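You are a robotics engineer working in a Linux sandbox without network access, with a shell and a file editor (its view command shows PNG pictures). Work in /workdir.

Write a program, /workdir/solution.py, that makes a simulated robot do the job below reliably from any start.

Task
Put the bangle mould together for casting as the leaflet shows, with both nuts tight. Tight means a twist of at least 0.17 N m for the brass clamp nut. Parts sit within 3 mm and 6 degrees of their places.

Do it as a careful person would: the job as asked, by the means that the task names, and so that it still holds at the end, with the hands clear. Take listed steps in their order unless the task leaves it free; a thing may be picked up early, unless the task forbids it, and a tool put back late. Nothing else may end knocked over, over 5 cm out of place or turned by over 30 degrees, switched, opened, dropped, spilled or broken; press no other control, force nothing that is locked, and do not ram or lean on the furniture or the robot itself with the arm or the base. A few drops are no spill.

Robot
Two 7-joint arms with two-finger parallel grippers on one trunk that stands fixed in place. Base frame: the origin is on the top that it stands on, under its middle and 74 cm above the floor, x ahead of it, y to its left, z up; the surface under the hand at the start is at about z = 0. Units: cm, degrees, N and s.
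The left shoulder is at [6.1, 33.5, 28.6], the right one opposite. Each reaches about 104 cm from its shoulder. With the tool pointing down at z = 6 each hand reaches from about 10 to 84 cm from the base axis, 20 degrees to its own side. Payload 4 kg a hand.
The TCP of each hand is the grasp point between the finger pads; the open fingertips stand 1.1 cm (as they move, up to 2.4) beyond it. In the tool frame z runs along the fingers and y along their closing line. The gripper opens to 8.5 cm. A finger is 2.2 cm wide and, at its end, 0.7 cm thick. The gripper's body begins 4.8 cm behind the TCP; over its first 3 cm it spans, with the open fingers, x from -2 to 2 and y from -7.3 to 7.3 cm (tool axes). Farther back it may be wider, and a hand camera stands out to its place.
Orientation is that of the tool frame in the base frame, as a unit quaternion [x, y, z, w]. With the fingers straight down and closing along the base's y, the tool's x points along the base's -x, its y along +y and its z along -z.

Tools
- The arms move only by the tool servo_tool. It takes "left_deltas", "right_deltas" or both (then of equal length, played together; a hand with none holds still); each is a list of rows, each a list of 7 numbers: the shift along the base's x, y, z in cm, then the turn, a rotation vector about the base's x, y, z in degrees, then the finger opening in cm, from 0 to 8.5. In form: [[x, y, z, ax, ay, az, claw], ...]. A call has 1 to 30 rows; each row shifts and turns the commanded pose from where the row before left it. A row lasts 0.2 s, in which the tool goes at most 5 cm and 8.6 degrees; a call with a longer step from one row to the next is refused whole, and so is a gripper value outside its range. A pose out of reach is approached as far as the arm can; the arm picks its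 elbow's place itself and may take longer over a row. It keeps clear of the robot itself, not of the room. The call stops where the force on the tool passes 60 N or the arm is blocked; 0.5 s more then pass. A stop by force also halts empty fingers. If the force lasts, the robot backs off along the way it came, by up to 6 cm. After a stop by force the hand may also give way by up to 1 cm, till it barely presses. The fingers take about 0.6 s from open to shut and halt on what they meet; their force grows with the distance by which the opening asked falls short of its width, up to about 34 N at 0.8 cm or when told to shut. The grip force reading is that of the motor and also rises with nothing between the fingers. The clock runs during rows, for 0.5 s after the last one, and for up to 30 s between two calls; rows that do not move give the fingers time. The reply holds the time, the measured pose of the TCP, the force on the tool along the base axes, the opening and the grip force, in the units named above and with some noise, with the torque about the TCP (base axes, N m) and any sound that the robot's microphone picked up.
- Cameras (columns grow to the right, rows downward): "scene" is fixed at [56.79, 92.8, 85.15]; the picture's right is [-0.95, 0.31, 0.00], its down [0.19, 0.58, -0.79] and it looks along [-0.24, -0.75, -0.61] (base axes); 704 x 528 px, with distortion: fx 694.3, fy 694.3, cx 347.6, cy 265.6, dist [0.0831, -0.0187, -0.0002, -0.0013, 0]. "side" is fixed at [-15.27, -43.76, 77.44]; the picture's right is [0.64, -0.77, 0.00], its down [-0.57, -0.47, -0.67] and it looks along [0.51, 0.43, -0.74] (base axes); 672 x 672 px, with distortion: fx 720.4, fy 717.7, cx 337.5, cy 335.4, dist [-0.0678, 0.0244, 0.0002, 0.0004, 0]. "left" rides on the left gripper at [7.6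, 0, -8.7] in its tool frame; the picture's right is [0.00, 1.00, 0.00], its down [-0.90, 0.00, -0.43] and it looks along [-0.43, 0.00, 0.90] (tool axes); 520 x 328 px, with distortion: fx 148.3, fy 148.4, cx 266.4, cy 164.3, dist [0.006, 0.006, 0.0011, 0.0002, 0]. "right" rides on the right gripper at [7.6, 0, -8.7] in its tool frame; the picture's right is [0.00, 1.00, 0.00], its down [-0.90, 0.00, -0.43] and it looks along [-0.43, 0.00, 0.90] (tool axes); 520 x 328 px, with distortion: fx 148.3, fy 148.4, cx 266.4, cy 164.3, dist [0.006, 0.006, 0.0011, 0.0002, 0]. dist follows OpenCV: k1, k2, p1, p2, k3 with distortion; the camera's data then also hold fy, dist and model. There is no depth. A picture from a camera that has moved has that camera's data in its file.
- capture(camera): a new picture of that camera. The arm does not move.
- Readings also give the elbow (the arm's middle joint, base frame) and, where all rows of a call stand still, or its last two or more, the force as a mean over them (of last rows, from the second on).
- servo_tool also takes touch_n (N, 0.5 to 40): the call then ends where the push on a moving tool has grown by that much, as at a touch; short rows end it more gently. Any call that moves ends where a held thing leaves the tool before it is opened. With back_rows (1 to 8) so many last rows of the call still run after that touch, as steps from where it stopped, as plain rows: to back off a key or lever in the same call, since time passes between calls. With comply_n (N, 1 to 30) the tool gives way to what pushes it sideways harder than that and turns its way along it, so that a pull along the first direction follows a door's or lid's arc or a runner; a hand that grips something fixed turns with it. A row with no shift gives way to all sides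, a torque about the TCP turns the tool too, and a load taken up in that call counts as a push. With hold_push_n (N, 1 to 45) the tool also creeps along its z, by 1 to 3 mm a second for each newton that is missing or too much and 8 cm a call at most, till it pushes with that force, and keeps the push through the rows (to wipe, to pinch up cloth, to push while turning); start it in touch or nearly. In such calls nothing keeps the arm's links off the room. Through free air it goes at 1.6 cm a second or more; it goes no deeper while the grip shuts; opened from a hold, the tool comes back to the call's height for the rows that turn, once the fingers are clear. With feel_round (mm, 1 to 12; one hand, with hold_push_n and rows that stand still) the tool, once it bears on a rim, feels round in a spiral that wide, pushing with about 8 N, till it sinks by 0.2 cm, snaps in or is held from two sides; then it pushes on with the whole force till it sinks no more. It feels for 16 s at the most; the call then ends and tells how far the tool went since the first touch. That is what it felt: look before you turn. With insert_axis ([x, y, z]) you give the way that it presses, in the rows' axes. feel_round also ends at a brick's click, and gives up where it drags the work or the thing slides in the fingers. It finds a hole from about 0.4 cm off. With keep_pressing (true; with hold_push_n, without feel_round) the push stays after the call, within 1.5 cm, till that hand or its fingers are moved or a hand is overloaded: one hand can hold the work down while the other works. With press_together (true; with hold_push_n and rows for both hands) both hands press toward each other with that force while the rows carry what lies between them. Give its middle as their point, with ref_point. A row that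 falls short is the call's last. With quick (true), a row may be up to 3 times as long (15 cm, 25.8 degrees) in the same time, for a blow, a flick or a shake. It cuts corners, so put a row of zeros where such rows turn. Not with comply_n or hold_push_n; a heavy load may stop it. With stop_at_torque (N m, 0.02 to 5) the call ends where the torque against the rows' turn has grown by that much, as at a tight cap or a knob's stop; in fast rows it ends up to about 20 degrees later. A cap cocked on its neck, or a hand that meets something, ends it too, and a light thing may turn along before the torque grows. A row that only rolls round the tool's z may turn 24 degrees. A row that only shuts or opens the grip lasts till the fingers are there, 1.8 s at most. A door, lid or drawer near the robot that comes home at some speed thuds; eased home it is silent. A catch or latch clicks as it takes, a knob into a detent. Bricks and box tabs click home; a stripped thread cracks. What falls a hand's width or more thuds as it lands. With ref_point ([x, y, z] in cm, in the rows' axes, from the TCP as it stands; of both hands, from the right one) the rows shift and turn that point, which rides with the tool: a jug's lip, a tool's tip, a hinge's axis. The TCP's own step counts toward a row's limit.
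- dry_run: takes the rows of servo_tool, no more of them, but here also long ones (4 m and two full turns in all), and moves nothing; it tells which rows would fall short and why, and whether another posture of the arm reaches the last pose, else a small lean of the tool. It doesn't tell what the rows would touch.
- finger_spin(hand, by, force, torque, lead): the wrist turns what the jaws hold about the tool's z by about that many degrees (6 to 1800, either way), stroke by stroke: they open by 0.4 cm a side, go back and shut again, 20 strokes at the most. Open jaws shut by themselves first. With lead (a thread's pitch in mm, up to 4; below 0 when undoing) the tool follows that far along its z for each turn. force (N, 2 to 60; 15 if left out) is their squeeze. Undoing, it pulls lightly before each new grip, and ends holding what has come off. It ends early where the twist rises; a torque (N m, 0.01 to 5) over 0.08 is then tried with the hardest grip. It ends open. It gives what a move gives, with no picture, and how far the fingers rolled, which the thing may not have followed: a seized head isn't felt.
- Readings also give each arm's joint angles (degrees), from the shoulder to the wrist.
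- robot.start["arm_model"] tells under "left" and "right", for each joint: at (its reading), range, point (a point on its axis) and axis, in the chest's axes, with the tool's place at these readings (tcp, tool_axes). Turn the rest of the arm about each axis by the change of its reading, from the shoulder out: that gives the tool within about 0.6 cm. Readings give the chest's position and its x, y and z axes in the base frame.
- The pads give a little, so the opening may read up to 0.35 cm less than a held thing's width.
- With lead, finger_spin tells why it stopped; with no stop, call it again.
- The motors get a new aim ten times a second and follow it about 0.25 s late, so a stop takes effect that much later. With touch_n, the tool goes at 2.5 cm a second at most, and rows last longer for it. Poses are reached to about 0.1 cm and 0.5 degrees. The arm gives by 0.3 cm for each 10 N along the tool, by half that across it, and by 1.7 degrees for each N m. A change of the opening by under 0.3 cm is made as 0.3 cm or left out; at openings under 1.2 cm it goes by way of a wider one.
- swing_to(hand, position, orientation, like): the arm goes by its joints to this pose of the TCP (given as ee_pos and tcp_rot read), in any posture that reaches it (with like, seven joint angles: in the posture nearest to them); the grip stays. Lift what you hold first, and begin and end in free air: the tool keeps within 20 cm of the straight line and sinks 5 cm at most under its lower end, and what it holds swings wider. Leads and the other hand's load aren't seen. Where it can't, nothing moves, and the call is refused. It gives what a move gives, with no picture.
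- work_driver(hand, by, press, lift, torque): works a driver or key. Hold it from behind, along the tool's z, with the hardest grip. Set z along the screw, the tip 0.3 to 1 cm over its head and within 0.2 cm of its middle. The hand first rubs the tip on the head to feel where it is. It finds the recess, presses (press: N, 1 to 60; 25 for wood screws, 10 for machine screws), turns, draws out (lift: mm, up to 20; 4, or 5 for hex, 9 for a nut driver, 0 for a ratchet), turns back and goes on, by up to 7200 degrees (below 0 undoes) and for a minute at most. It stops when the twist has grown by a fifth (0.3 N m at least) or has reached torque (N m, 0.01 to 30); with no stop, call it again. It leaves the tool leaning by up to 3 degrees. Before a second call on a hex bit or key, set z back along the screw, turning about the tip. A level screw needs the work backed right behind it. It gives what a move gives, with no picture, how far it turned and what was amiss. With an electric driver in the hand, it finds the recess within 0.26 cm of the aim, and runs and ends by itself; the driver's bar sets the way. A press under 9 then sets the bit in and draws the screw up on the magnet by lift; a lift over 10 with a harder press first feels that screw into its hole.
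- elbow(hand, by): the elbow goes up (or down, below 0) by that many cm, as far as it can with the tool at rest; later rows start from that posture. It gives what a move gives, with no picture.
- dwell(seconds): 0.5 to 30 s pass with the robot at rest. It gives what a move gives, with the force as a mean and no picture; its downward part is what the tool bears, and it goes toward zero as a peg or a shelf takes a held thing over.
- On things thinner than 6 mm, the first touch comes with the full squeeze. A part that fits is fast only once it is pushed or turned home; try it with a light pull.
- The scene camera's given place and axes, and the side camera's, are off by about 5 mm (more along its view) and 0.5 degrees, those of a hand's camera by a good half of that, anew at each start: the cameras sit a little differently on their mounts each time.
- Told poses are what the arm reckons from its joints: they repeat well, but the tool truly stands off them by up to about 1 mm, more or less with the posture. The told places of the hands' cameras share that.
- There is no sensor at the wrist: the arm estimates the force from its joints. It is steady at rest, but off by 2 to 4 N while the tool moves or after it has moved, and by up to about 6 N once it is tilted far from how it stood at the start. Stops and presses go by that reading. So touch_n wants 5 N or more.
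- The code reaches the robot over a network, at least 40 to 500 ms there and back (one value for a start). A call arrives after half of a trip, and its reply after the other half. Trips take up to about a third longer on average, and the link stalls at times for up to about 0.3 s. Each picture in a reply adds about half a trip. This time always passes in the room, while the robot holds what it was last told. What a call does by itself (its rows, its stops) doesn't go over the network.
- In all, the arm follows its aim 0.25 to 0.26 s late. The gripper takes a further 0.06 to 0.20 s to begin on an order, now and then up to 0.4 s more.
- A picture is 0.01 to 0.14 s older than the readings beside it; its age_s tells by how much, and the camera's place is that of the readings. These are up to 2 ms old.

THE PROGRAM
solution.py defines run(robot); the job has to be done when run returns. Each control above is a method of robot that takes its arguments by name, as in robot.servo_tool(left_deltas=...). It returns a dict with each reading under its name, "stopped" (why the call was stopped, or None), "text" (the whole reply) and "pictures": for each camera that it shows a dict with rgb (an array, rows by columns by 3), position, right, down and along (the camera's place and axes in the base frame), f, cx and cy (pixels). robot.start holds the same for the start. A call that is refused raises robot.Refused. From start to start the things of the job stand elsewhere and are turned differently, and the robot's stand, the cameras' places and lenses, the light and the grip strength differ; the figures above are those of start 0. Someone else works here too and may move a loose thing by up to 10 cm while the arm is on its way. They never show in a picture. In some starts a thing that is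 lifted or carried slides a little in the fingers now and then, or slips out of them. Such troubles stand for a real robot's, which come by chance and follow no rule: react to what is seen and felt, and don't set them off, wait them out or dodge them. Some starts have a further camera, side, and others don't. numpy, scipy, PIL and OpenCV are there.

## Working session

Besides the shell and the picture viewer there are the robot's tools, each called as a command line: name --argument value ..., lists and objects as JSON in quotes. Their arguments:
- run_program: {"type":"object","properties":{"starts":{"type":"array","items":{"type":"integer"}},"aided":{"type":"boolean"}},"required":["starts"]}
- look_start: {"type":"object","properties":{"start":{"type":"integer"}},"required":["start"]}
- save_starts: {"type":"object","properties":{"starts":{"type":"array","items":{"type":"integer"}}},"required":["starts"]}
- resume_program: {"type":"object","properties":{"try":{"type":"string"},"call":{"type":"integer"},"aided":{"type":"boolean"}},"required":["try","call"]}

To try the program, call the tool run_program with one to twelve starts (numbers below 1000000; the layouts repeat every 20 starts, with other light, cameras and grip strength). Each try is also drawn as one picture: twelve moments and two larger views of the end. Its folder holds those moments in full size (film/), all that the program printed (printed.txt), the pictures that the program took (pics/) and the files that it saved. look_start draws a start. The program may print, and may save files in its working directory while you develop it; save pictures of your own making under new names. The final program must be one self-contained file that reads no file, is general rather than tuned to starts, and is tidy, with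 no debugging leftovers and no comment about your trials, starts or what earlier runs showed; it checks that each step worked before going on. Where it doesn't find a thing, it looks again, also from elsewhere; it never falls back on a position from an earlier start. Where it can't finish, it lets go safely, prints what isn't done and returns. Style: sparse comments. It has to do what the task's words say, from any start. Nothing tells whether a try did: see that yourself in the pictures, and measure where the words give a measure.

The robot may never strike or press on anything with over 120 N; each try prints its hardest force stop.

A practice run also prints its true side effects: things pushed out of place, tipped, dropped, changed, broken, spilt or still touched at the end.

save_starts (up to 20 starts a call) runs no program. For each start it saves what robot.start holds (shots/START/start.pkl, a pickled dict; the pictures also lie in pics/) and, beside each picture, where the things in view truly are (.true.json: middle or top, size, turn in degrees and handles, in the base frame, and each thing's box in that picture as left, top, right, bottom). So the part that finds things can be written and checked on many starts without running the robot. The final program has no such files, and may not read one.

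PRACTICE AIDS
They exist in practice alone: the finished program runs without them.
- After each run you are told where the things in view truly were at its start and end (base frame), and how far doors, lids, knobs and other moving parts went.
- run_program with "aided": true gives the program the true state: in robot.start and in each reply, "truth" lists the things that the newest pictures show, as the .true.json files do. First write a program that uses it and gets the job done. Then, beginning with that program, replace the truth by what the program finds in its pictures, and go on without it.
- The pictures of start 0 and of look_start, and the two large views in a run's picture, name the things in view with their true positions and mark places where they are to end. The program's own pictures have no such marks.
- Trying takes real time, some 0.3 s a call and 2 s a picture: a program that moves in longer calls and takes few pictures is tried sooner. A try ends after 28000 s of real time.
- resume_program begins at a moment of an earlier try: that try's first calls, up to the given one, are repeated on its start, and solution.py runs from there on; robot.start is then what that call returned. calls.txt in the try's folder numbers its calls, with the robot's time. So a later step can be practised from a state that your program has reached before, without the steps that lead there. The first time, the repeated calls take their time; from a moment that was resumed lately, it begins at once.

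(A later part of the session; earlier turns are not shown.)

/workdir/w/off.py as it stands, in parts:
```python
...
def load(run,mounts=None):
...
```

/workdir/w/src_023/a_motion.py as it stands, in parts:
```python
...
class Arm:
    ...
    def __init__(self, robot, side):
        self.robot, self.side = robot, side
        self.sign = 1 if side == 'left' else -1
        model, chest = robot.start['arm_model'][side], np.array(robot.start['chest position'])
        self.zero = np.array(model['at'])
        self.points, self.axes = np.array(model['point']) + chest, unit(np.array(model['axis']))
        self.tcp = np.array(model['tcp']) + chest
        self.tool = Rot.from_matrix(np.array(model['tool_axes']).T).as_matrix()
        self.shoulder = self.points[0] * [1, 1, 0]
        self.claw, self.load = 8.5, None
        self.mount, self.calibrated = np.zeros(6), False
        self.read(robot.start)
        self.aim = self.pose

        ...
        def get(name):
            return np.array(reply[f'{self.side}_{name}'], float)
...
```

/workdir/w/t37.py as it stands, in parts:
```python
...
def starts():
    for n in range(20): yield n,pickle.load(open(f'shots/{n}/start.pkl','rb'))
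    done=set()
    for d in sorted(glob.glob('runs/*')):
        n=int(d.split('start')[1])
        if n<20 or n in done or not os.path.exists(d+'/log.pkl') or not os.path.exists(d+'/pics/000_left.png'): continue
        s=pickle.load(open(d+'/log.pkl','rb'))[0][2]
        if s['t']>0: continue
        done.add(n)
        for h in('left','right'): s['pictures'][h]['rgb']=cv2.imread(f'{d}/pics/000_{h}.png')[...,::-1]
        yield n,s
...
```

```bash
cd /workdir; cat w/s.sh; cat w/n.sh; cat w/dbg.py | head -80; ls runs | tail -20; bash w/s.sh 029 2>&1 | cut -c1-400 | tail -40
```

```text
#!/bin/bash
# compact story of a run
w/n.sh $1 "TROUBLE\|PICK\|lowered\|pressed\|CHANGED\|SPIN\|calib\|nut \[\|gauge\|REVIEW" 400 | python3 -c "
import sys,re
out=[];last=None
for l in sys.stdin:
    w=l.split();n,t=w[0],w[1];r=' '.join(w[2:])
    if w[2]=='PICK':
        m=re.search(r'PICK (.*) (left|right) \[(.*?)\]',r);g=m[3].split();s=f'\n{n} {t} {m[1]} {m[2][0]} {float(g[0]):.0f},{float(g[1]):.0f} y{float(g[3]):.0f} l{float(g[4]):.0f}'+' RELAY'*('RELAY' in r)+(' TURNED'+r.split('CORNER')[1] if 'CORNER' in r else '')
    elif w[2]=='lowered': s=f'{float(w[4]):.1f}' if w[3]!='0' else f'L:{float(w[4]):.1f}'
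    elif w[2]=='gauge': s='G:'+w[3]
    elif w[2]=='REVIEW': s=f'\n{n} {t} REVIEW'
    elif w[2]=='pressed': s=f'P:{float(w[4]):.2f}'
    elif w[2]=='TROUBLE': s=n+' !'+r[8:70]
    elif 'CHANGED' in r: s=n+' CH'+r[7:r.index('CHANGED')]
    elif w[2]=='SPIN': s=f'\n{n} {t} SPIN {w[3]}'
    elif w[2]=='calib': s='cal '+w[3][0]+' %.2f'%float(w[-1])
    elif w[2]=='nut': s='N%.2f/'%float(w[-2])+w[-1]
    else: continue
    if s!=last or w[2]=='lowered': out.append(s)
    last=s
print(' '.join(out))"
#!/bin/bash
# notes only
awk '/^  #/{n=$1; if ($2!="capture") t=$2; next}{print n, t, $0}' runs/$1*/debug.txt | sed 's/  */ /g' | grep -a "${2:-.}" | cut -c1-${3:-190}


_log = open('debug.txt', 'w', buffering=1)
def note(*a):
    print(*a, file=_log)


class Spy:
    def __init__(self, robot):
        self._r = robot; self.start = robot.start; self.Refused = robot.Refused; self.log = [('start', {}, self.slim(robot.start))]
    def slim(self, o):
        o = dict(o); o['pictures'] = {k: {a: b for a, b in v.items() if a != 'rgb'} for k, v in o.get('pictures', {}).items()}; return o
    def __getattr__(self, name):
        def call(**kw):
            o = getattr(self._r, name)(**kw)
            self.log.append((name, kw, self.slim(o)))
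            h = kw.get('hand') or ('left' if 'left_deltas' in kw else 'right')
            if 't' in o:
                extra = [l for l in o['text'].split('\n') if not l.startswith(('t:', 'left_', 'right_', 'chest', 'left joints', 'right joints'))]
                note(f"  #{len(self.log) - 1} {o['t']} {name} {h[0]}", {k: v for k, v in kw.items() if 'deltas' not in k and k not in ('hand', 'like', 'orientation')} or '', o[h + '_ee_pos'], 'F', o[h + '_contact_force'], 'T', o[h + '_wrist_torque'], 'w', o[h + '_gripper_width'], o[h + '_grip_force'], 'J', [round(j) for j in o[h + '_joint angles']], *extra)
            else:
                note(f"  #{len(self.log) - 1} {name} {kw if name == 'capture' else o['text']}")
            return o
        return call
    def save(self):
        import pickle
        pickle.dump(self.log, open('log.pkl', 'wb'))


_run = run
def run(robot):
    np.set_printoptions(suppress=True, precision=2, linewidth=160)
    spy = Spy(robot)
    try:
        _run(spy)
    finally:
        spy.save()
023_start48
023_start50
023_start52
024_start52
025_start43
025_start54
026_start43
027_start53
028_start53
028_start55
028_start56
028_start57
028_start58
028_start59
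029_start60
029_start61
029_start62
029_start63
029_start69
029_start71
#33 99.8 core l 28,20 y180 l0 #57 CH [-0.02 0. 0.67] 0.0 0.83  L:-0.0 
#67 179.1 half shell l 39,17 y185 l0 #84 CH [-0. 0. 0.51] 0.0 0.73  L:0.0 P:-0.05 
#104 237.2 half shell l 38,27 y191 l0 #125 CH [-0. 0. 0.52] 0.0 0.78  L:0.0 P:-0.07 
#146 299.7 plate r 40,-25 y180 l0 #168 CH [0.1 0. 0.25] -0.9 0.86  L:0.0 
#180 351.6 nut r 33,-38 y210 l0 G:0.02 L:-0.0 
#215 408.3 nut r 28,-31 y180 l10 G:0.05 L:0.0 
#250 461.9 SPIN right N4.61/0.71 N4.02/0.72 
#274 690.1 SPIN left N4.64/0.64 N4.07/0.62 
#299 924.8 vent tube r 35,-22 y0 l-40 G:0.02 L:-0.0 
#336 994.2 pouring cone r 32,-17 y255 l0 G:0.02 L:-0.0 
#371 1045.9 REVIEW cal l 0.97 cal r 0.95 
#33 110.3 core l 19,35 y195 l25 #40 !the core is not where it was 
#53 179.0 core l 21,40 y210 l20 #72 CH [ 0.15 -0. 0.43] 0.0 0.90  L:0.0 
#88 260.2 half shell l 29,31 y176 l5 L:0.0 P:0.48 
#125 328.5 half shell l 29,38 y176 l5 L:0.0 P:0.55 
#167 400.8 plate r 29,-8 y182 l0 #185 CH [0.03 0. 0.4 ] -0.8 0.76  L:0.2 0.3 -0.0 
#208 473.2 nut r 19,-17 y225 l10 G:-0.02 L:-0.0 
#243 537.7 nut r 19,-24 y210 l20 G:0.01 L:-0.0 
#280 603.3 SPIN right N4.58/0.68 N4.05/0.67 
#304 842.5 SPIN right N4.57/0.68 N3.90/0.69 
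#328 1075.2 vent tube r 28,-23 y210 l5 G:-0.02 L:-0.0 
#365 1140.5 pouring cone r 20,-4 y210 l0 G:-0.02 L:-0.0 
#400 1206.0 REVIEW cal l 0.22 cal r 0.90 cal l 0.96 
#55 158.6 core l 19,32 y180 l25 L:0.0 
#90 230.7 half shell l 29,34 y173 l5 L:0.0 P:0.46 
#128 292.1 half shell l 26,28 y173 l10 L:0.0 P:1.87 #171 !the half shell did not stay in its place 
#171 353.3 half shell l 16,10 y213 l0 RELAY #190 !the half shell lies awkwardly 
#190 395.9 half shell l 31,36 y120 l0 L:0.5 0.0 P:0.48 
#241 465.6 plate r 30,-15 y-0 l0 #263 CH [ 0.12 -0. 0. ] -1.2 0.76  L:0.1 
#275 530.1 nut r 22,-13 y195 l0 G:-0.03 L:-0.0 
#310 583.6 nut r 21,-22 y210 l15 G:-0.02 L:-0.0 
#345 636.9 SPIN left N4.52/0.82 N4.00/0.80 
#370 867.6 SPIN right N4.58/0.59 N3.95/0.62 
#395 1105.8 vent tube r 21,-29 y-146 l25 RELAY TURNED-50 #406 !something is in the way of the vent tube 
#406 1136.1 vent tube r 21,-29 y-147 l40 RELAY TURNED-50 #418 !something is in the way of the vent tube 
#418 1165.4 vent tube r 21,-30 y133 l40 RELAY TURNED50 #434 CH [0.19 0. 0.23] -0.0 0.54  #440 !the vent tube lies awkwardly 
#440 1222.2 vent tube r 31,-13 y60 l-35 G:0.08 L:-0.0 
#476 1289.8 pouring cone r 18,-30 y180 l30 #484 !the pouring cone is not where it was 
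#498 1335.9 pouring cone r 17,-29 y-31 l-40 G:-0.06 L:0.7 -0.0 
#537 1422.0 REVIEW
```

View /workdir/start0/pics/000_scene.png

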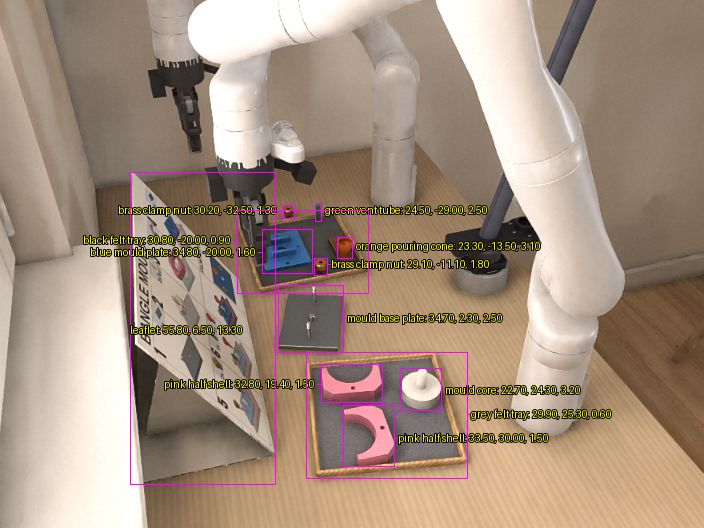

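```bash
cd /workdir; ls shots | tr '\n' ' '; ls shots/0 shots/0/pics; cat w/off.py; ls w
```

```text
0 1 10 11 12 13 14 15 16 17 18 19 2 3 4 5 6 7 8 9 shots/0:
pics
start.pkl

shots/0/pics:
000_left.json
000_left.png
000_left.true.json
000_right.json
000_right.png
000_right.true.json
000_scene.json
000_scene.png
000_scene.true.json
000_side.json
000_side.png
000_side.true.json
import sys,glob,pickle,json,types,os,time
for _f in 'a_motion b_vision c_parts d_plan e_find f_job'.split(): exec(open(f'src/{_f}.py').read())
np.set_printoptions(suppress=True,precision=3,linewidth=170)
def load(run,mounts=None):
    d=glob.glob(f'runs/{run}*')[0] if '_' not in run else 'runs/'+run
    log=pickle.load(open(d+'/log.pkl','rb'))
    rob=types.SimpleNamespace(start=log[0][2]);arms={}
    for h in('left','right'):
        a=arms[h]=Arm(rob,h)
        for l in open(d+('/debug.txt' if os.path.exists(d+'/debug.txt') else '/printed.txt')):
            if l.startswith('calib '+h): a.mount=np.array(l.split('[')[1].split(']')[0].split(),float);a.calibrated=True
    files=[f for f in sorted(glob.glob(d+'/pics/*.png'),key=lambda f:int(f.split('/')[-1].split('_')[0])) if '/000_' not in f];V={}
    files=files[-sum(len(o['pictures']) for _,_,o in log[1:]):]
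    for i,(name,kw,o) in enumerate(log[1:],1):
        if 't' in o:
            for a in arms.values(): a.read(o)
        for cam,pic in o['pictures'].items():
            f=files.pop(0)
            if cam in arms:
                pic=dict(pic,rgb=cv2.imread(f)[...,::-1]);v=View(arms[cam],pic);v.name=f'{i}';v.call=i;v.truth=o.get('truth');v.pic=pic;V[i]=v
    return arms,V,log
def draw(v,bodies,sc=3,crop=None,hand=False,at=None):
    im=v.rgb[...,::-1].astype(np.uint8).copy()
    if hand: im[~v.clear]=im[~v.clear]//2+np.array([90,0,0],np.uint8)
    im=cv2.resize(im,None,fx=sc,fy=sc,interpolation=cv2.INTER_CUBIC);U=[]
    for b in bodies:
        P,T=b.shape.outline((v.camera()[0]-b.p)@b.R);uv=(v.project(b.at(P))+.5)*sc-.5;U.append(uv)
        for u in uv: cv2.circle(im,tuple(np.round(u*16).astype(int).tolist()),14,(255,0,255) if len(U)%2 else (255,255,0),-1,cv2.LINE_AA,4)
    if crop:
        c=(np.vstack(U).min(0)+np.vstack(U).max(0))/2 if at is None else v.project(np.array(at,float))*sc;im=cv2.getRectSubPix(im,(crop,crop),(float(round(c[0])),float(round(c[1]))))
    cv2.putText(im,v.name,(3,14),0,.5,(0,0,255),1);return im
def rect(v,o,ex,ey,w,h,ppc=60,grid=1):
    a=np.arange(-w/2,w/2,1/ppc);b=np.arange(h/2,-h/2,-1/ppc);A,B=np.meshgrid(a,b)
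    uv=v.project(np.array(o,float)+A[...,None]*np.array(ex)+B[...,None]*np.array(ey)).astype(np.float32)
    im=np.clip(cv2.remap(v.rgb,uv,None,cv2.INTER_CUBIC),0,255)[...,::-1].astype(np.uint8).copy()
    if grid:
        for i in np.arange(-20,20,grid):
            for j in np.arange(-20,20,grid):
                cv2.drawMarker(im,(int(round((i+w/2)*ppc)),int(round((h/2-j)*ppc))),(255,255,0) if i and j else (255,0,255),cv2.MARKER_CROSS,5,1)
    cv2.putText(im,v.name,(3,14),0,.5,(0,0,255),1);return im
def sidev(v,o,axis,w,h,ppc=80,grid=.5):
    axis=np.array(axis,float);ex=unit(np.cross(o-v.camera()[0],axis));return rect(v,o,ex,axis,w,h,ppc,grid)
def tile(ims,cols,out='w/a.png'):
    H=max(i.shape[0] for i in ims);W=max(i.shape[1] for i in ims)
    ims=[cv2.copyMakeBorder(i,0,H-i.shape[0],0,W-i.shape[1],0) for i in ims]
    while len(ims)%cols: ims.append(ims[0]*0)
    cv2.imwrite(out,np.vstack([np.hstack(ims[i:i+cols]) for i in range(0,len(ims),cols)]))
def tune(make,x0,bodies,names,sc=5,crop=300):
    def cost(x):
        c=0;sh=make(x)
        for b,vs in bodies:
            for v in vs:
                P,T=sh.outline((v.camera()[0]-b.p)@b.R);t,n,f,s=v.edges(b.at(P),T@b.R.T,3,sh.channels)
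                r=((v.project(b.at(P))-t)*n).sum(1);c+=np.mean(np.where(f,np.log1p((r/.6)**2),2.5)[s])
        return c
    x=np.array(x0,float)
    for it in range(4):
        for b,vs in bodies: b.shape=make(x);fit([b],vs,(4,3,2))
        for i in range(len(x)):
            d=np.array([-.1,-.05,-.02,0,.02,.05,.1])/(1+(it>=2));x[i]+=d[np.argmin([cost(x+np.eye(len(x))[i]*k) for k in d])]
    print(dict(zip(names.split(),x.round(3).tolist())),[(b.p,round(b.match,2)) for b,_ in bodies])
    return [draw(v,[b],sc,crop) for b,vs in bodies for v in vs]
K={'mould base plate':BASE,'mould core':CORE,'pink half shell':SHELL,'blue mould plate':PLATE,'brass clamp nut':NUT,'green vent tube':VENT,'orange pouring cone':CONE}
def topart(t):
    k=K[t['name']];R=turn([0,0,t['yaw']]);c=np.array(t['centre'],float)
    if t['tilt']>20: R=turn([0,0,t['yaw']+90])@turn([0,t['tilt'],0])
    return Part(k,c-R@[2.9*(k is SHELL),0,t['size'][2]/2],R)
LAY=pickle.load(open('w/layouts.pkl','rb'))
def truth(n): return [topart(t) for t in LAY[n%20] if t['name'] in K]
def survey(n): return load(f'01{4 if n<30 else 5}_start{n}')
note=print
def crop(v,at,sc=3,w=520,h=440):
    im=cv2.getRectSubPix(cv2.resize(v.rgb[...,::-1].astype(np.uint8),None,fx=sc,fy=sc,interpolation=cv2.INTER_CUBIC),(w,h),tuple(float(x) for x in v.project(np.array(at,float))*sc));cv2.putText(im,v.name,(3,14),0,.5,(0,0,255),1);return im

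WALL=[58,63,53,63,58,53,53,63,67,48,58,53,53,67,58,63,63,53,58,58]
def room(job,n):
    L=[t for t in LAY[n%20] if t['name']=='leaflet'][0];f=np.array(L['centre'])*[1,1,0]-9.65*heading(L['yaw']+90);d=21*heading(L['yaw']+180)
    job.leaflet=np.array([f-d,f+d]);job.sides=[min(65,120-WALL[n%20]),min(65,WALL[n%20]-1)]
a.png
b.png
build.sh
c.png
col.pkl
dbg.py
e1.py
e2.py
e3.py
e4.py
ed.py
grab.py
head.py
layouts.pkl
m003.pkl
m_scene0.png
m_scene1.png
m_side0.png
m_side1.png
mont.py
n.sh
nospin.py
o1.txt
o2.txt
off.py
p.sh
replay.py
res.py
restore.py
s.sh
src_020
src_023
st
st.py
states.pkl
t1.py
t10.py
t11.py
t12.py
t13.py
t14.py
t15.py
t16.py
t17.py
t18.py
t19.py
t2.py
t20.py
t21.py
t22.py
t23.py
t24.py
t25.py
t26.py
t27.py
t28.py
t29.py
t3.py
t30.py
t31.py
t32.py
t33.py
t34.py
t35.py
t36.py
t37.py
t38.py
t39.py
t4.py
t40.py
t41.py
t5.py
t6.py
t7.py
t8.py
t9.py
tab.py
vis.py
x3.py
x4.py
x5.py
x6.py
x7.py
x8.py
x9.py
```

```bash
cd /workdir; cat > w/t50.py <<'E'
import json,cv2,numpy as np,os,pickle
ims=[]
for n in range(20):
    st=pickle.load(open(f'shots/{n}/start.pkl','rb'))
    cam='side' if 'side' in st['pictures'] else 'scene'
    T=json.load(open(f'shots/{n}/pics/000_{cam}.true.json'))
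    T=T if isinstance(T,list) else T.get('things',T)
    L=[t for t in T if t['name']=='leaflet']
    if not L: print(n,cam,'none'); continue
    L=L[0]
    pic=st['pictures'][cam]
    c=np.array(L['centre']);yaw=np.radians(L['yaw'])
    def h(a): return np.array([np.cos(a),np.sin(a),0])
    f=c*[1,1,0]-9.65*h(yaw+np.pi/2);d=h(yaw)
    up=np.array([0,0,1])*np.cos(np.radians(26.5))+h(yaw+np.pi/2)*np.sin(np.radians(26.5))
    A,B=np.meshgrid(np.arange(-21,21,.11),np.arange(30,0,-.11))
    P=f+A[...,None]*d+B[...,None]*up
    R=np.array([pic[k] for k in('right','down','along')]);q=(P-pic['position'])@R.T
    uv=cv2.projectPoints(q.reshape(-1,3),np.zeros(3),np.zeros(3),np.array([[pic['f'],0,pic['cx']],[0,pic.get('fy',pic['f']),pic['cy']],[0,0,1]]),np.array(pic['dist'],float))[0].reshape(*A.shape,2).astype(np.float32)
    im=cv2.remap(np.ascontiguousarray(np.asarray(pic['rgb'],np.uint8)[...,::-1]),uv,None,cv2.INTER_CUBIC)
    cv2.putText(im,f'{n} {cam}',(3,14),0,.5,(0,0,255),1);ims.append(im)
while len(ims)%5: ims.append(ims[0]*0)
cv2.imwrite('w/a.png',np.vstack([np.hstack(ims[i:i+5]) for i in range(0,len(ims),5)]))
E
python w/t50.py
```

```text
(no output)
```

View /workdir/w/a.png

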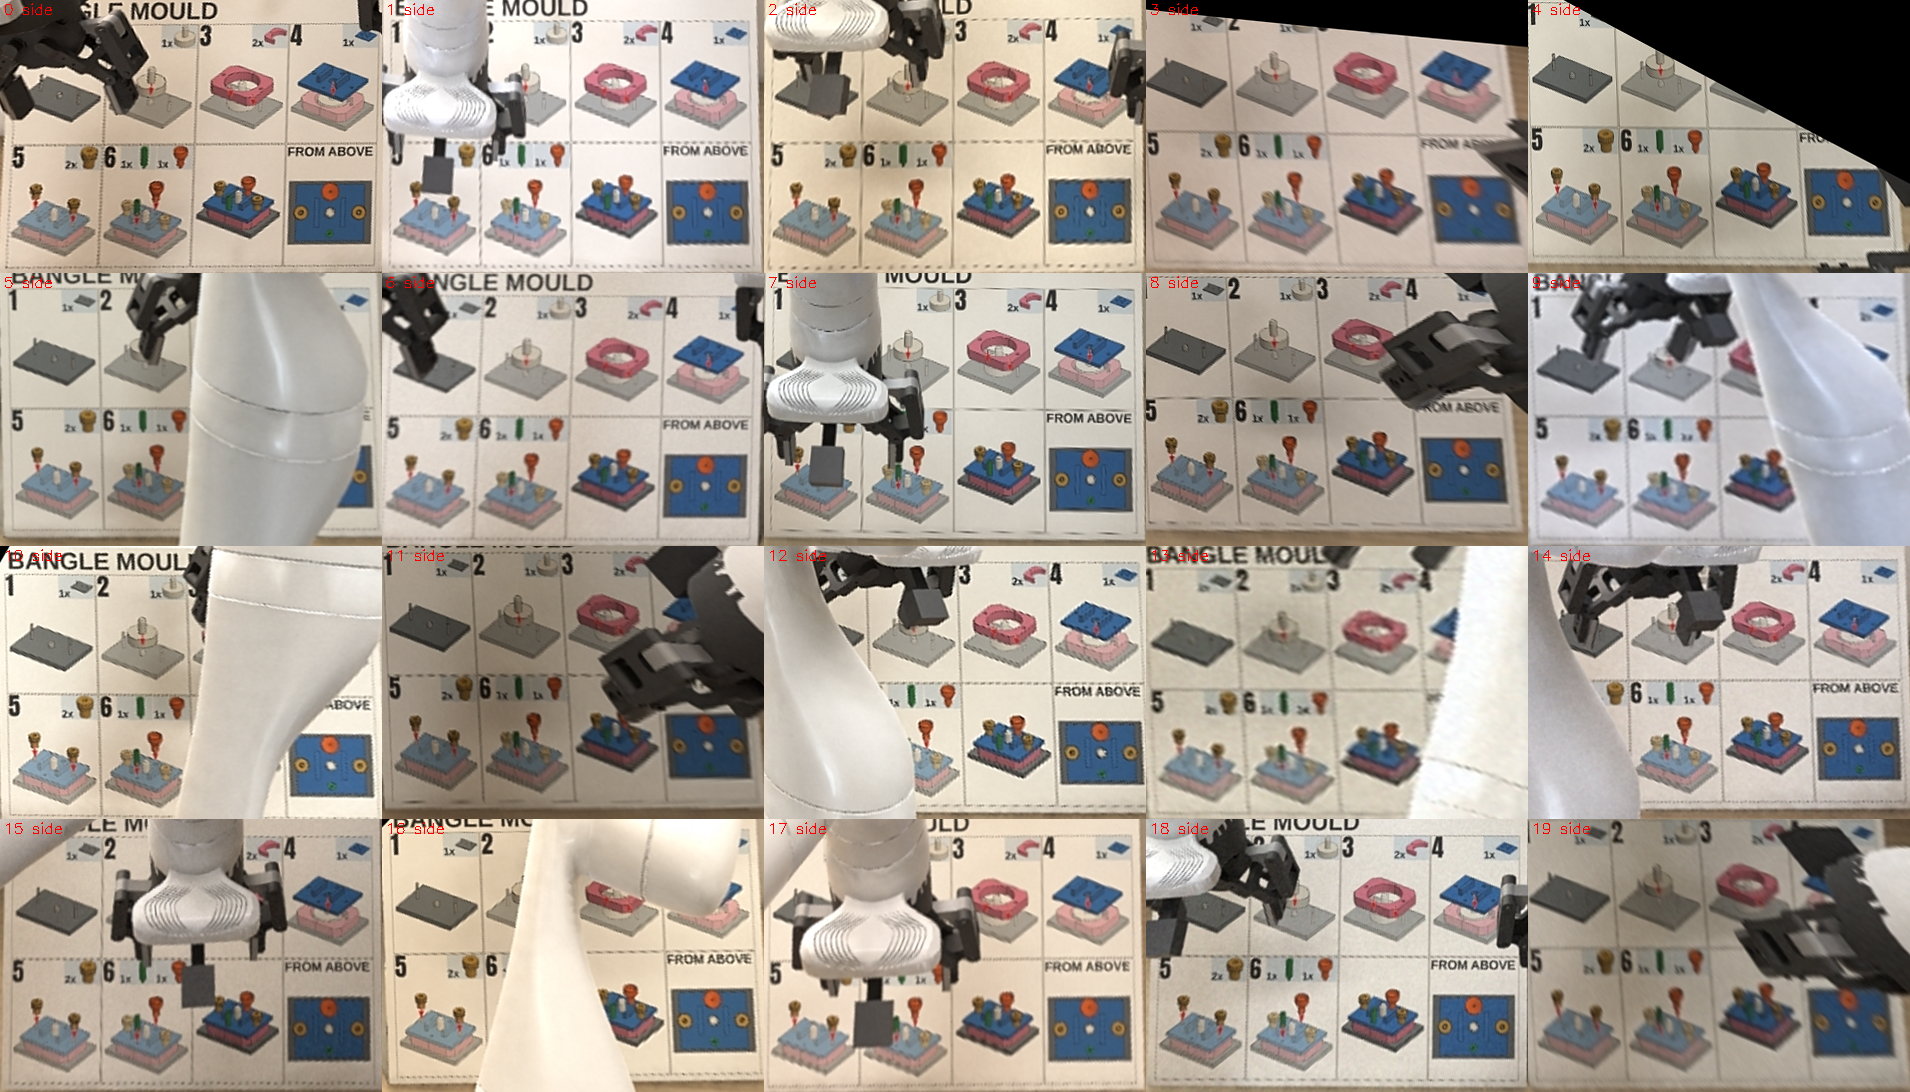

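```bash
cd /workdir; for r in 028_start58 029_start60 029_start71; do echo "== $r"; bash w/n.sh $r "shell\|pressed\|lowered\|in hand\|track" 210 | awk '/PICK half shell/{c++} c==2' | head -40; done
```

```text
== 028_start58
#80 209.7 PICK half shell left [ 29.66 22.71 3.78 179.99 0. ] [ 23.17 28.32 0. 140.96 -0.01 10.73 -23.15] 
#87 221.4 locate half shell [23.02 20.22 1.5 ] t0 y90.6 r0.98 m0.95 c0.94; [25.45 17.98 1.89] t3 y3.2 r0.30 m0.42 c0.47;
#87 221.4 TROUBLE the half shell keeps moving
== 029_start60
#78 184.9 PICK half shell left [ 33.13 21.12 3.7 168.45 0. ] [ 23.36 30.25 0. 134.23 0. 15.52 -11.82] 
#85 200.7 locate half shell [32.85 19.74 1.46] t0 y78.5 r1.06 m0.96 c0.92; [32.85 19.74 1.45] t0 y78.5 r1.06 m0.96 c0.92;
#91 209.9 in hand [-0.04 0. 0.04] 0.0 0.86 [0.86 0.86]
#93 211.4 in hand [ 0.01 0. -0.01] -0.0 0.86 [0.86 0.87]
#96 215.0 in hand [-0. 0. 0.04] -0.0 0.81 [0.81 0.81]
#98 217.0 in hand [0.01 0. 0.03] 0.0 0.84 [0.84 0.84]
#100 218.7 in hand [0. 0. 0.02] -0.0 0.75 [0.75 0.75]
#100 218.7 track base [-0.01 -0.03 0. ] -0.08 m0.91 s0.80
#100 218.7 PLACE half shell [ 36.37 6.72 5.74 158.68 0.13] [ 40.64 34.17 0. 114. -0.08 31.94 -19.26]
#102 220.3 in hand [-0. 0. 0.02] 0.0 0.82 [0.82 0.82]
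#104 225.0 lowered 0 0.0 [0. 0. 0.] 0.0
#109 233.6 pressed 0 0.49992890096564935
#116 240.4 track base [-0.02 0.02 0. ] -0.02 m0.89 s0.70
#116 240.4 shell [-0.06 0.04 1.2 ] -0.35 m0.78
#116 240.4 locate half shell [35.79 5.32 2.11] t0 y68.1 r0.96 m0.85 c0.92; [35.79 5.32 2.11] t0 y68.1 r0.96 m0.85 c0.92;
== 029_start71
#128 292.1 PICK half shell left [ 25.8 27.95 3.84 173.16 10. ] [ 12.42 29.18 0. 141.21 -2.91 19.59 -2.77] 
#134 302.8 locate half shell [25.39 26.55 1.46] t0 y83.2 r1.07 m0.96 c0.96; [25.4 26.55 1.46] t0 y83.2 r1.07 m0.96 c0.96;
#140 313.5 in hand [-0.04 0. -0. ] -0.0 0.86 [0.86 0.88]
#142 315.1 in hand [-0. 0. 0.01] -0.0 0.84 [0.84 0.84]
#146 323.1 in hand [-0.01 0. 0.01] 0.0 0.70 [0.7 0.71]
#148 324.8 in hand [-0.01 0. -0. ] 0.0 0.66 [0.66 0.65 0.67 0.65 0.34 0.32]
#150 326.7 in hand [-0.01 0. -0.01] 0.0 0.69 [0.69 0.69 0.69 0.63 0.32 0.31]
#150 326.7 track base [0.01 0.02 0. ] -0.04 m0.89 s0.49
#150 326.7 shell [0.02 0.08 1.2 ] 0.18 m0.87
#150 326.7 PLACE half shell [ 16.48 10.54 5.92 -144.59 9.99] [ 32.85 26.72 -25. 141.98 4.16 13.38 -94.9 ]
#152 328.6 in hand [-0.01 0. 0. ] 0.0 0.69 [0.69 0.68 0.69 0.69 0.35 0.25]
#154 333.7 lowered 0 0.03 [0. 0. 0.] 0.0
#164 346.6 pressed 0 1.8699555986143377
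#171 353.3 track base [-0.03 -0.01 0. ] 0.12 m0.86 s0.55
#171 353.3 shell [0.02 0.01 1.2 ] -0.33 m0.24
#171 353.3 shell [-0.03 0.01 1.2 ] 1.13 m0.86
#171 353.3 locate half shell [17.06 9.25 3.55] t7 y123.3 r0.90 m0.86 c0.94; [17.06 9.25 3.55] t7 y123.3 r0.82 m0.86 c0.94;
#171 353.3 TROUBLE the half shell did not stay in its place
```

```bash
cd /workdir; for r in 028_start58 029_start60; do echo "== $r"; bash w/n.sh $r "shell\|pressed\|lowered\|in hand\|track" 210 | grep -a -B12 -A6 "pressed 0 [12]\." ; done; for r in 028_start58 029_start60 029_start71; do echo "== $r"; grep -a -B14 -A0 "pressed 0 [12]\." runs/$r/debug.txt | cut -c1-230; done
```

```text
== 028_start58
#126 286.8 PICK half shell left [ 23.28 21.65 3.99 180.58 15. ] [ 23.72 30.82 0. 137.93 -14.24 25.66 -10.67] 
#132 297.3 locate half shell [23.02 20.19 1.51] t0 y90.8 r1.00 m0.89 c0.95; [23.02 20.19 1.51] t0 y90.8 r0.92 m0.89 c0.95;
#138 308.6 in hand [-0.03 0. -0.04] -0.0 0.83 [0.83 0.82]
#140 310.7 in hand [-0. 0. 0.01] -0.0 0.79 [0.79 0.78]
#144 317.4 in hand [-0.01 0. -0.01] -0.0 0.79 [0.79 0.79]
#146 319.7 in hand [-0.01 0. -0.01] -0.0 0.80 [0.8 0.8]
#148 322.0 in hand [-0.01 0. -0.01] -0.0 0.75 [0.75 0.75]
#148 322.0 track base [-0.02 -0.04 0. ] -0.40 m0.79 s0.65
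#148 322.0 shell [0.03 0.09 1.2 ] 0.95 m0.77
#148 322.0 PLACE half shell [ 19.96 8.88 5.9 -162.2 14.93] [ 44.9 28.71 0. 132.08 -28.06 29.13 -36.92]
#150 324.3 in hand [-0.01 0. -0. ] -0.0 0.79 [0.79 0.79]
#152 329.8 lowered 0 0.0 [0. 0. 0.] 0.0
#162 344.2 pressed 0 1.980103666322294
#169 352.5 track base [-0.02 0. 0. ] -0.14 m0.74 s0.52
#169 352.5 shell [-0.18 -0.16 1.2 ] 0.63 m0.31
#169 352.5 shell [-0.03 0.1 1.2 ] 2.21 m0.77
#169 352.5 locate half shell [19.97 7.4 3.55] t6 y104.8 r0.88 m0.83 c0.95; [19.97 7.4 3.55] t6 y104.8 r0.80 m0.83 c0.95;
#169 352.5 TROUBLE the half shell did not stay in its place
#169 352.5 PICK half shell left [ 19.52 8.84 5.71 194.78 0. ] [ 60.45 25.42 0. 136.76 -0.01 17.82 -75.22] RELAY 
== 029_start60
#123 251.9 PICK half shell left [ 34.46 28.78 3.99 446.07 15. ] [ 23.34 32.05 0. 132.94 36.22 24.4 36.25] 
#131 261.4 locate half shell [35.91 28.97 1.46] t0 y176.0 r1.01 m0.90 c0.92; [35.91 28.97 1.46] t0 y176.0 r0.95 m0.90 c0.92;
#137 271.1 in hand [-0.05 -0. 0.03] -0.0 0.88 [0.88 0.88]
#139 272.6 in hand [-0. -0. -0.01] -0.0 0.88 [0.88 0.88]
#143 280.3 in hand [-0.01 -0. -0.01] -2.2 0.89 CHANGED [0.69 0.89]
#145 282.2 in hand [-0. -0. 0.01] 0.0 0.89 [0.89 0.89]
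#147 284.1 in hand [-0.01 -0. 0.01] 0.0 0.83 [0.83 0.83]
#147 284.1 track base [ 0.07 -0.03 0. ] -0.04 m0.81 s0.46
#147 284.1 shell [-0.09 0.08 1.2 ] -0.41 m0.78
#147 284.1 PLACE half shell [ 33.22 -2.17 6.06 158.1 14.88] [ 47.63 44.66 0. 91.19 -7.57 57.85 -20.93]
#149 285.7 in hand [-0.01 -0. -0. ] -0.0 0.85 [0.85 0.85]
#151 290.4 lowered 0 0.0 [0. 0. 0.] 0.0
#161 302.3 pressed 0 1.7388015563366848
#168 309.0 track base [-0.02 0.04 0. ] -0.07 m0.80 s0.36
#168 309.0 shell [ 0.21 -0.11 1.2 ] -0.51 m0.23
#168 309.0 shell [-0.03 0.08 1.2 ] -2.01 m0.76
#168 309.0 locate half shell [33.45 -0.75 3.54] t7 y-110.5 r0.90 m0.85 c0.94; [33.45 -0.75 3.54] t7 y-110.5 r0.82 m0.85 c0.94;
#168 309.0 TROUBLE the half shell did not stay in its place
#168 309.0 PICK half shell left [ 32.84 -2.13 5.68 159.46 0. ] [ 52.44 37.48 0. 106.26 0. 36.26 -31.9 ] RELAY 
== 028_start58
   in hand [-0.01  0.   -0.  ] -0.0 0.79  [0.79 0.79]
  #151 326.0 servo_tool l  [19.97, 8.92, 9.19] F [1.6, 0.4, 0.1] T [-0.01, 0.2, -0.08] w 2.24 31.4 J [44, 23, -2, 130, -22, 35, -43]
  #152 329.8 servo_tool l {'touch_n': 7} [19.96, 8.82, 6.58] F [0.1, -0.4, 1.2] T [0.19, -0.08, -0.09] w 2.24 31.1 J [42, 28, -3, 132, -25, 30, -40]
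   lowered 0 0.0 [0. 0. 0.] 0.0
  #153 331.2 servo_tool l  [19.99, 8.82, 6.36] F [0.2, 0.4, 2.8] T [-0.11, -0.13, 0.02] w 2.24 31.6 J [43, 28, -3, 132, -24, 29, -41]
  #154 332.4 servo_tool l  [19.98, 8.88, 6.37] F [0.3, 0.5, 2.2] T [-0.16, 0.04, -0.1] w 2.24 31.1 J [42, 28, -3, 132, -26, 28, -41]
  #155 333.6 servo_tool l  [19.96, 8.89, 6.36] F [-0.4, 1.0, 3.2] T [-0.15, 0.04, 0.21] w 2.24 31.8 J [43, 28, -3, 131, -23, 30, -40]
  #156 334.8 servo_tool l  [19.96, 8.82, 6.21] F [-0.7, 0.3, 2.2] T [-0.12, 0.13, 0.01] w 2.24 31.5 J [42, 28, -4, 132, -26, 28, -41]
  #157 336.0 servo_tool l  [19.93, 8.83, 6.04] F [-0.8, 1.0, 5.3] T [-0.09, 0.05, 0.19] w 2.24 31.5 J [42, 29, -4, 132, -24, 28, -40]
  #158 337.2 servo_tool l  [19.93, 8.82, 6.03] F [-0.6, 0.4, 3.4] T [-0.07, 0.05, 0.14] w 2.24 32.1 J [42, 29, -4, 132, -24, 28, -40]
  #159 339.2 servo_tool l  [19.93, 8.83, 6.03] F [1.0, 0.4, -0.3] T [0.07, 0.25, 0.11] w 3.04 0.0 J [42, 29, -4, 132, -24, 28, -39]
  #160 340.7 servo_tool l  [19.99, 8.86, 7.77] F [1.0, 1.0, 0.0] T [-0.19, 0.24, 0.05] w 3.04 0.0 J [43, 26, -3, 131, -23, 33, -41]
  #161 342.3 servo_tool l  [19.99, 8.85, 7.76] F [1.7, 0.5, 0.2] T [0.0, 0.29, 0.04] w 1.32 0.1 J [44, 26, -2, 131, -23, 33, -42]
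  #162 344.2 servo_tool l {'touch_n': 7} [19.93, 8.82, 7.28] F [0.2, 0.5, 1.7] T [0.04, -0.03, 0.03] w 1.32 0.0 J [43, 27, -2, 131, -23, 32, -42] stopped in row 5 (left hand): the force on the tool changed by as much as was asked;
   pressed 0 1.980103666322294
== 029_start60
   in hand [-0.01 -0.   -0.  ] -0.0 0.85  [0.85 0.85]
  #150 286.9 servo_tool l  [33.2, -2.16, 9.38] F [-0.5, -1.2, -2.2] T [0.06, 0.04, 0.01] w 2.2 21.2 J [48, 40, 0, 92, -7, 60, -22]
  #151 290.4 servo_tool l {'touch_n': 7} [33.2, -2.12, 6.75] F [0.3, -0.8, 1.0] T [0.04, 0.06, 0.17] w 2.2 20.7 J [48, 43, 0, 93, -7, 56, -22]
   lowered 0 0.0 [0. 0. 0.] 0.0
  #152 291.6 servo_tool l  [33.23, -2.2, 6.61] F [-0.6, -0.6, 4.8] T [0.29, -0.06, 0.06] w 2.2 20.8 J [49, 43, 0, 93, -7, 56, -22]
  #153 292.6 servo_tool l  [33.27, -2.21, 6.52] F [0.8, -1.5, 3.1] T [0.08, -0.03, 0.03] w 2.24 20.7 J [48, 43, 0, 94, -8, 55, -23]
  #154 293.5 servo_tool l  [33.19, -2.16, 6.47] F [0.0, -0.3, 2.7] T [-0.03, -0.06, 0.2] w 2.24 20.3 J [48, 43, 0, 93, -6, 56, -21]
  #155 294.5 servo_tool l  [33.2, -2.16, 6.27] F [1.3, -1.3, 2.1] T [0.07, -0.05, 0.05] w 2.24 20.5 J [48, 43, 0, 94, -7, 55, -23]
  #156 295.4 servo_tool l  [33.2, -2.18, 6.21] F [0.0, -1.0, 3.1] T [0.09, -0.04, 0.0] w 2.24 20.9 J [48, 43, 0, 93, -6, 55, -21]
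  #157 296.4 servo_tool l  [33.2, -2.19, 6.17] F [1.0, -1.9, 1.8] T [-0.09, 0.05, 0.16] w 2.24 21.3 J [49, 43, 0, 93, -7, 55, -22]
  #158 297.8 servo_tool l  [33.2, -2.18, 6.06] F [0.3, -0.2, 0.3] T [0.07, 0.12, -0.15] w 3.04 0.1 J [48, 43, 0, 93, -7, 55, -22]
  #159 298.9 servo_tool l  [33.19, -2.15, 7.89] F [-0.5, -0.5, -1.5] T [-0.04, -0.1, -0.17] w 3.04 0.1 J [48, 42, 0, 93, -7, 57, -22]
  #160 300.3 servo_tool l  [33.17, -2.13, 7.88] F [0.0, -0.6, -1.3] T [-0.1, 0.06, -0.17] w 1.33 0.2 J [48, 42, 0, 93, -7, 57, -22]
  #161 302.3 servo_tool l {'touch_n': 7} [33.17, -2.17, 7.2] F [0.7, 0.7, -0.3] T [-0.24, 0.34, 0.04] w 1.36 0.0 J [48, 42, 0, 93, -7, 56, -22] stopped in row 7 (left hand): the force on the tool changed by as much as was asked; t
   pressed 0 1.7388015563366848
== 029_start71
   in hand [-0.01  0.    0.  ] 0.0 0.69  [0.69 0.68 0.69 0.69 0.35 0.25]
  #153 330.0 servo_tool l  [16.46, 10.53, 9.24] F [-2.9, 2.9, 0.2] T [-0.45, -0.56, 0.17] w 2.2 35.7 J [33, 19, -24, 140, -6, 22, -86]
  #154 333.7 servo_tool l {'touch_n': 7} [16.47, 10.57, 6.6] F [-2.7, 0.5, 2.2] T [0.01, -0.44, 0.13] w 2.2 36.3 J [36, 24, -21, 142, -4, 15, -86] stopped in row 15 (left hand): the force on the tool changed by as much as was aske
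   lowered 0 0.03 [0. 0. 0.] 0.0
  #155 334.9 servo_tool l  [16.5, 10.53, 6.52] F [-3.0, 1.2, 6.4] T [-0.06, -0.51, 0.12] w 2.2 35.7 J [36, 24, -21, 142, -4, 14, -87]
  #156 336.0 servo_tool l  [16.48, 10.55, 6.47] F [-4.8, -1.8, 5.0] T [0.07, -0.68, -0.04] w 2.2 36.1 J [36, 24, -21, 143, -6, 13, -88]
  #157 337.0 servo_tool l  [16.47, 10.51, 6.41] F [-3.6, 1.4, 5.4] T [-0.1, -0.74, 0.08] w 2.2 35.4 J [36, 25, -21, 142, -3, 15, -86]
  #158 338.0 servo_tool l  [16.44, 10.55, 6.29] F [-4.1, -0.1, 5.3] T [-0.01, -0.67, -0.07] w 2.2 36.2 J [36, 25, -21, 143, -5, 13, -87]
  #159 339.0 servo_tool l  [16.42, 10.54, 6.19] F [-4.1, 0.1, 6.3] T [0.05, -0.62, 0.03] w 2.2 36.0 J [37, 25, -21, 142, -4, 14, -86]
  #160 340.1 servo_tool l  [16.38, 10.53, 6.16] F [-3.4, 0.1, 5.0] T [-0.03, -0.5, -0.11] w 2.2 36.0 J [37, 25, -21, 142, -4, 13, -86]
  #161 341.9 servo_tool l  [16.37, 10.53, 6.15] F [-1.4, -0.4, -0.4] T [0.06, -0.19, -0.02] w 3.0 0.0 J [37, 25, -21, 142, -4, 13, -86]
  #162 343.1 servo_tool l  [16.45, 10.56, 7.8] F [-3.0, -0.5, -0.8] T [0.08, -0.44, -0.06] w 3.0 0.0 J [34, 22, -22, 141, -6, 18, -85]
  #163 344.8 servo_tool l  [16.43, 10.59, 7.78] F [-3.1, -0.4, 0.3] T [0.1, -0.51, -0.06] w 1.32 0.1 J [35, 22, -22, 141, -5, 18, -86]
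  #164 346.6 servo_tool l {'touch_n': 7} [16.49, 10.56, 7.19] F [-0.9, -0.1, -1.1] T [0.04, -0.23, 0.01] w 1.32 0.0 J [36, 23, -21, 141, -5, 17, -86] stopped in row 6 (left hand): the force on the tool changed by as much as was as
   pressed 0 1.8699555986143377
```

```bash
cd /workdir; for d in runs/02[0-9]_*; do [ -f $d/debug.txt ] && echo $d $(grep -a "pressed" $d/debug.txt | awk '{printf "%.2f ", $3}'); done
```

```text
runs/020_start44
runs/020_start45 0.42 0.44
runs/020_start46 0.49 0.48
runs/020_start47 0.55
runs/020_start49 0.45 0.44
runs/020_start51 0.42 0.47
runs/023_start44 0.53 0.43
runs/023_start45 0.42 0.49
runs/023_start47 0.51 0.48
runs/023_start48 0.43 0.54
runs/023_start50 0.45 0.40
runs/023_start52 0.47 0.44
runs/024_start52
runs/025_start43
runs/025_start54
runs/026_start43
runs/027_start53
runs/028_start53 0.51 0.39
runs/028_start55 0.05 0.51
runs/028_start56 0.43 0.49
runs/028_start57 0.46 0.44
runs/028_start58 0.41 1.98 0.42
runs/028_start59 0.42 0.41
runs/029_start60 0.50 1.74 0.46
runs/029_start61 0.39 0.49
runs/029_start62 0.38 0.34
runs/029_start63 -0.05 -0.07
runs/029_start69 0.48 0.55
runs/029_start71 0.46 1.87 0.48
```

```bash
cd /workdir; cat w/grab.py; echo ------; cut -c1-300 w/res.py; echo -----; cat w/restore.py; echo ----; cat w/nospin.py; cat w/ed.py; cat w/replay.py | head -70
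```

```text
# grab.py RUN CALL : save the job's state after that call (replaying the run's own code); also writes w/res.py to resume from it
import sys,base64;exec(open('w/replay.py').read())
run,upto=sys.argv[1],int(sys.argv[2]);g,job=replay(run,upto)
if not hasattr(job,'leaflet'):
    o={};exec(open('w/off.py').read(),o);o['room'](job,int(run.split('start')[1]))
S=dict(start=dict(job.robot.start,pictures={}),leaflet=job.leaflet,sides=job.sides,vacated=job.vacated,
 parts=[(p.kind.name,p.p,p.R,p.fitted,p.shifted,p.tight) for p in job.parts],
 arms=[dict({k:v for k,v in vars(a).items() if k not in('robot','load')},load=a.load and dict({k:v for k,v in vars(a.load).items() if k not in('part','kind','grasp')},i=job.parts.index(a.load.part))) for a in job.arms])
os.makedirs('w/st',exist_ok=True);pickle.dump(S,open(f'w/st/{run}_{upto}.pkl','wb'))
open('w/res.py','w').write(f'''

import pickle, base64
_S = pickle.loads(base64.b64decode({base64.b64encode(pickle.dumps(S))!r}))
'''+open('w/restore.py').read()+'''
_init = Job.__init__
def _new(self, robot):
    robot.start = {**_S['start'], **robot.start}; _init(self, robot); restore(self, _S)
Job.__init__ = _new
Job.begin = lambda self: None
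''')
------


import pickle, base64
_S = pickle.loads(base64.b64decode(b'gASVoSIAAAAAAAB9lCiMBXN0YXJ0lH2UKIwHc3RvcHBlZJROjAR0ZXh0lFi5AgAAdDogMC4wCmxlZnRfZWVfcG9zOiBbNDUuNjQsIDUuMTIsIDI2LjBdCmxlZnRfdGNwX3JvdDogWzAuMDAxLCAxLjAsIDAuMCwgMC4wXQpsZWZ0X2NvbnRhY3RfZm9yY2U6IFswLjIsIDAuMSwgMC4xXQpsZWZ0X3dyaXN0X3RvcnF1ZTogWy0wLjA0LCAwLjAyLCAtMC4
def restore(job,s):
    KN={k.name:k for k in [BASE]+STEPS}
    for n,p,R,f,sh,t in s['parts']:
        q=Part(KN[n],p,R);q.fitted,q.shifted,q.tight=f,sh,t;job.parts.append(q)
    for a,d in zip(job.arms,s['arms']):
        d=dict(d);L=d.pop('load');vars(a).update(d)
        if L: a.load=Load.__new__(Load);vars(a.load).update(L);a.load.part=job.parts[L['i']];a.load.kind=a.load.part.kind;a.load.grasp=a.load.kind.grasps[0]
    job.leaflet,job.sides,job.vacated=s['leaflet'],s['sides'],s['vacated'];return job

_init = Job.__init__
def _new(self, robot):
    robot.start = {**_S['start'], **robot.start}; _init(self, robot); restore(self, _S)
Job.__init__ = _new
Job.begin = lambda self: None
-----
def restore(job,s):
    KN={k.name:k for k in [BASE]+STEPS}
    for n,p,R,f,sh,t in s['parts']:
        q=Part(KN[n],p,R);q.fitted,q.shifted,q.tight=f,sh,t;job.parts.append(q)
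    for a,d in zip(job.arms,s['arms']):
        d=dict(d);L=d.pop('load');vars(a).update(d)
        if L: a.load=Load.__new__(Load);vars(a.load).update(L);a.load.part=job.parts[L['i']];a.load.kind=a.load.part.kind;a.load.grasp=a.load.kind.grasps[0]
    job.leaflet,job.sides,job.vacated=s['leaflet'],s['sides'],s['vacated'];return job
----


def _skip(self):
    for nut in self.fitted(NUT): nut.tight = True
Job.tighten = _skip
def sub(p,*pairs):
    s=open(p).read()
    for a,b in zip(pairs[::2],pairs[1::2]):
        assert s.count(a)==1,(p,a,s.count(a))
        s=s.replace(a,b)
    open(p,'w').write(s)
def between(p,a,b,new):
    s=open(p).read();assert s.count(a)==1,(a,s.count(a));i=s.index(a);j=s.index(b,i+1) if b else len(s)
    open(p,'w').write(s[:i]+new+s[j:])
import sys,glob,pickle,types,os,time
class Done(BaseException): pass
class Replay:
    class Refused(Exception): pass
    def __init__(s,run,upto=10**9):
        d='runs/'+run;s.log=pickle.load(open(d+'/log.pkl','rb'));s.start=s.log[0][2];s.i=0;s.upto=upto
        import cv2
        s.start=dict(s.start,pictures={c:dict(p,rgb=cv2.imread(f'{d}/pics/000_{c}.png')[...,::-1]) for c,p in s.start['pictures'].items() if c in('left','right')})
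        f=[f for f in sorted(glob.glob(d+'/pics/*.png'),key=lambda f:int(f.split('/')[-1].split('_')[0])) if '/000_' not in f]
        s.files=f[-sum(len(o['pictures']) for _,_,o in s.log[1:]):]
    def __getattr__(s,name):
        def call(**kw):
            import cv2
            s.i+=1
            if s.i>=len(s.log) or s.i>s.upto: raise Done('end')
            n,k,o=s.log[s.i]
            if n!=name: raise Done(f'mismatch {s.i} {n} {name}')
            o=dict(o);o['pictures']={c:dict(p,rgb=cv2.imread(s.files.pop(0))[...,::-1]) for c,p in o['pictures'].items()}
            return o
        return call
def replay(run,upto=10**9,own=True,quiet=True):
    g={}
    src=open(f'runs/{run}/solution.py').read().split("_log = open('debug.txt'")[0] if own else ''.join(open(f).read() for f in sorted(glob.glob('src/*.py')))
    exec(compile(src,'sol','exec'),g);g['np'].set_printoptions(suppress=True,precision=2,linewidth=170)
    r=Replay(run,upto);g['note']=(lambda *a:None) if quiet else (lambda *a:print(r.i,*a));job=g['Job'](r)
    try: job.assemble()
    except (Done,g['Trouble']) as e: print('stopped',r.i,repr(e))
    return g,job
```

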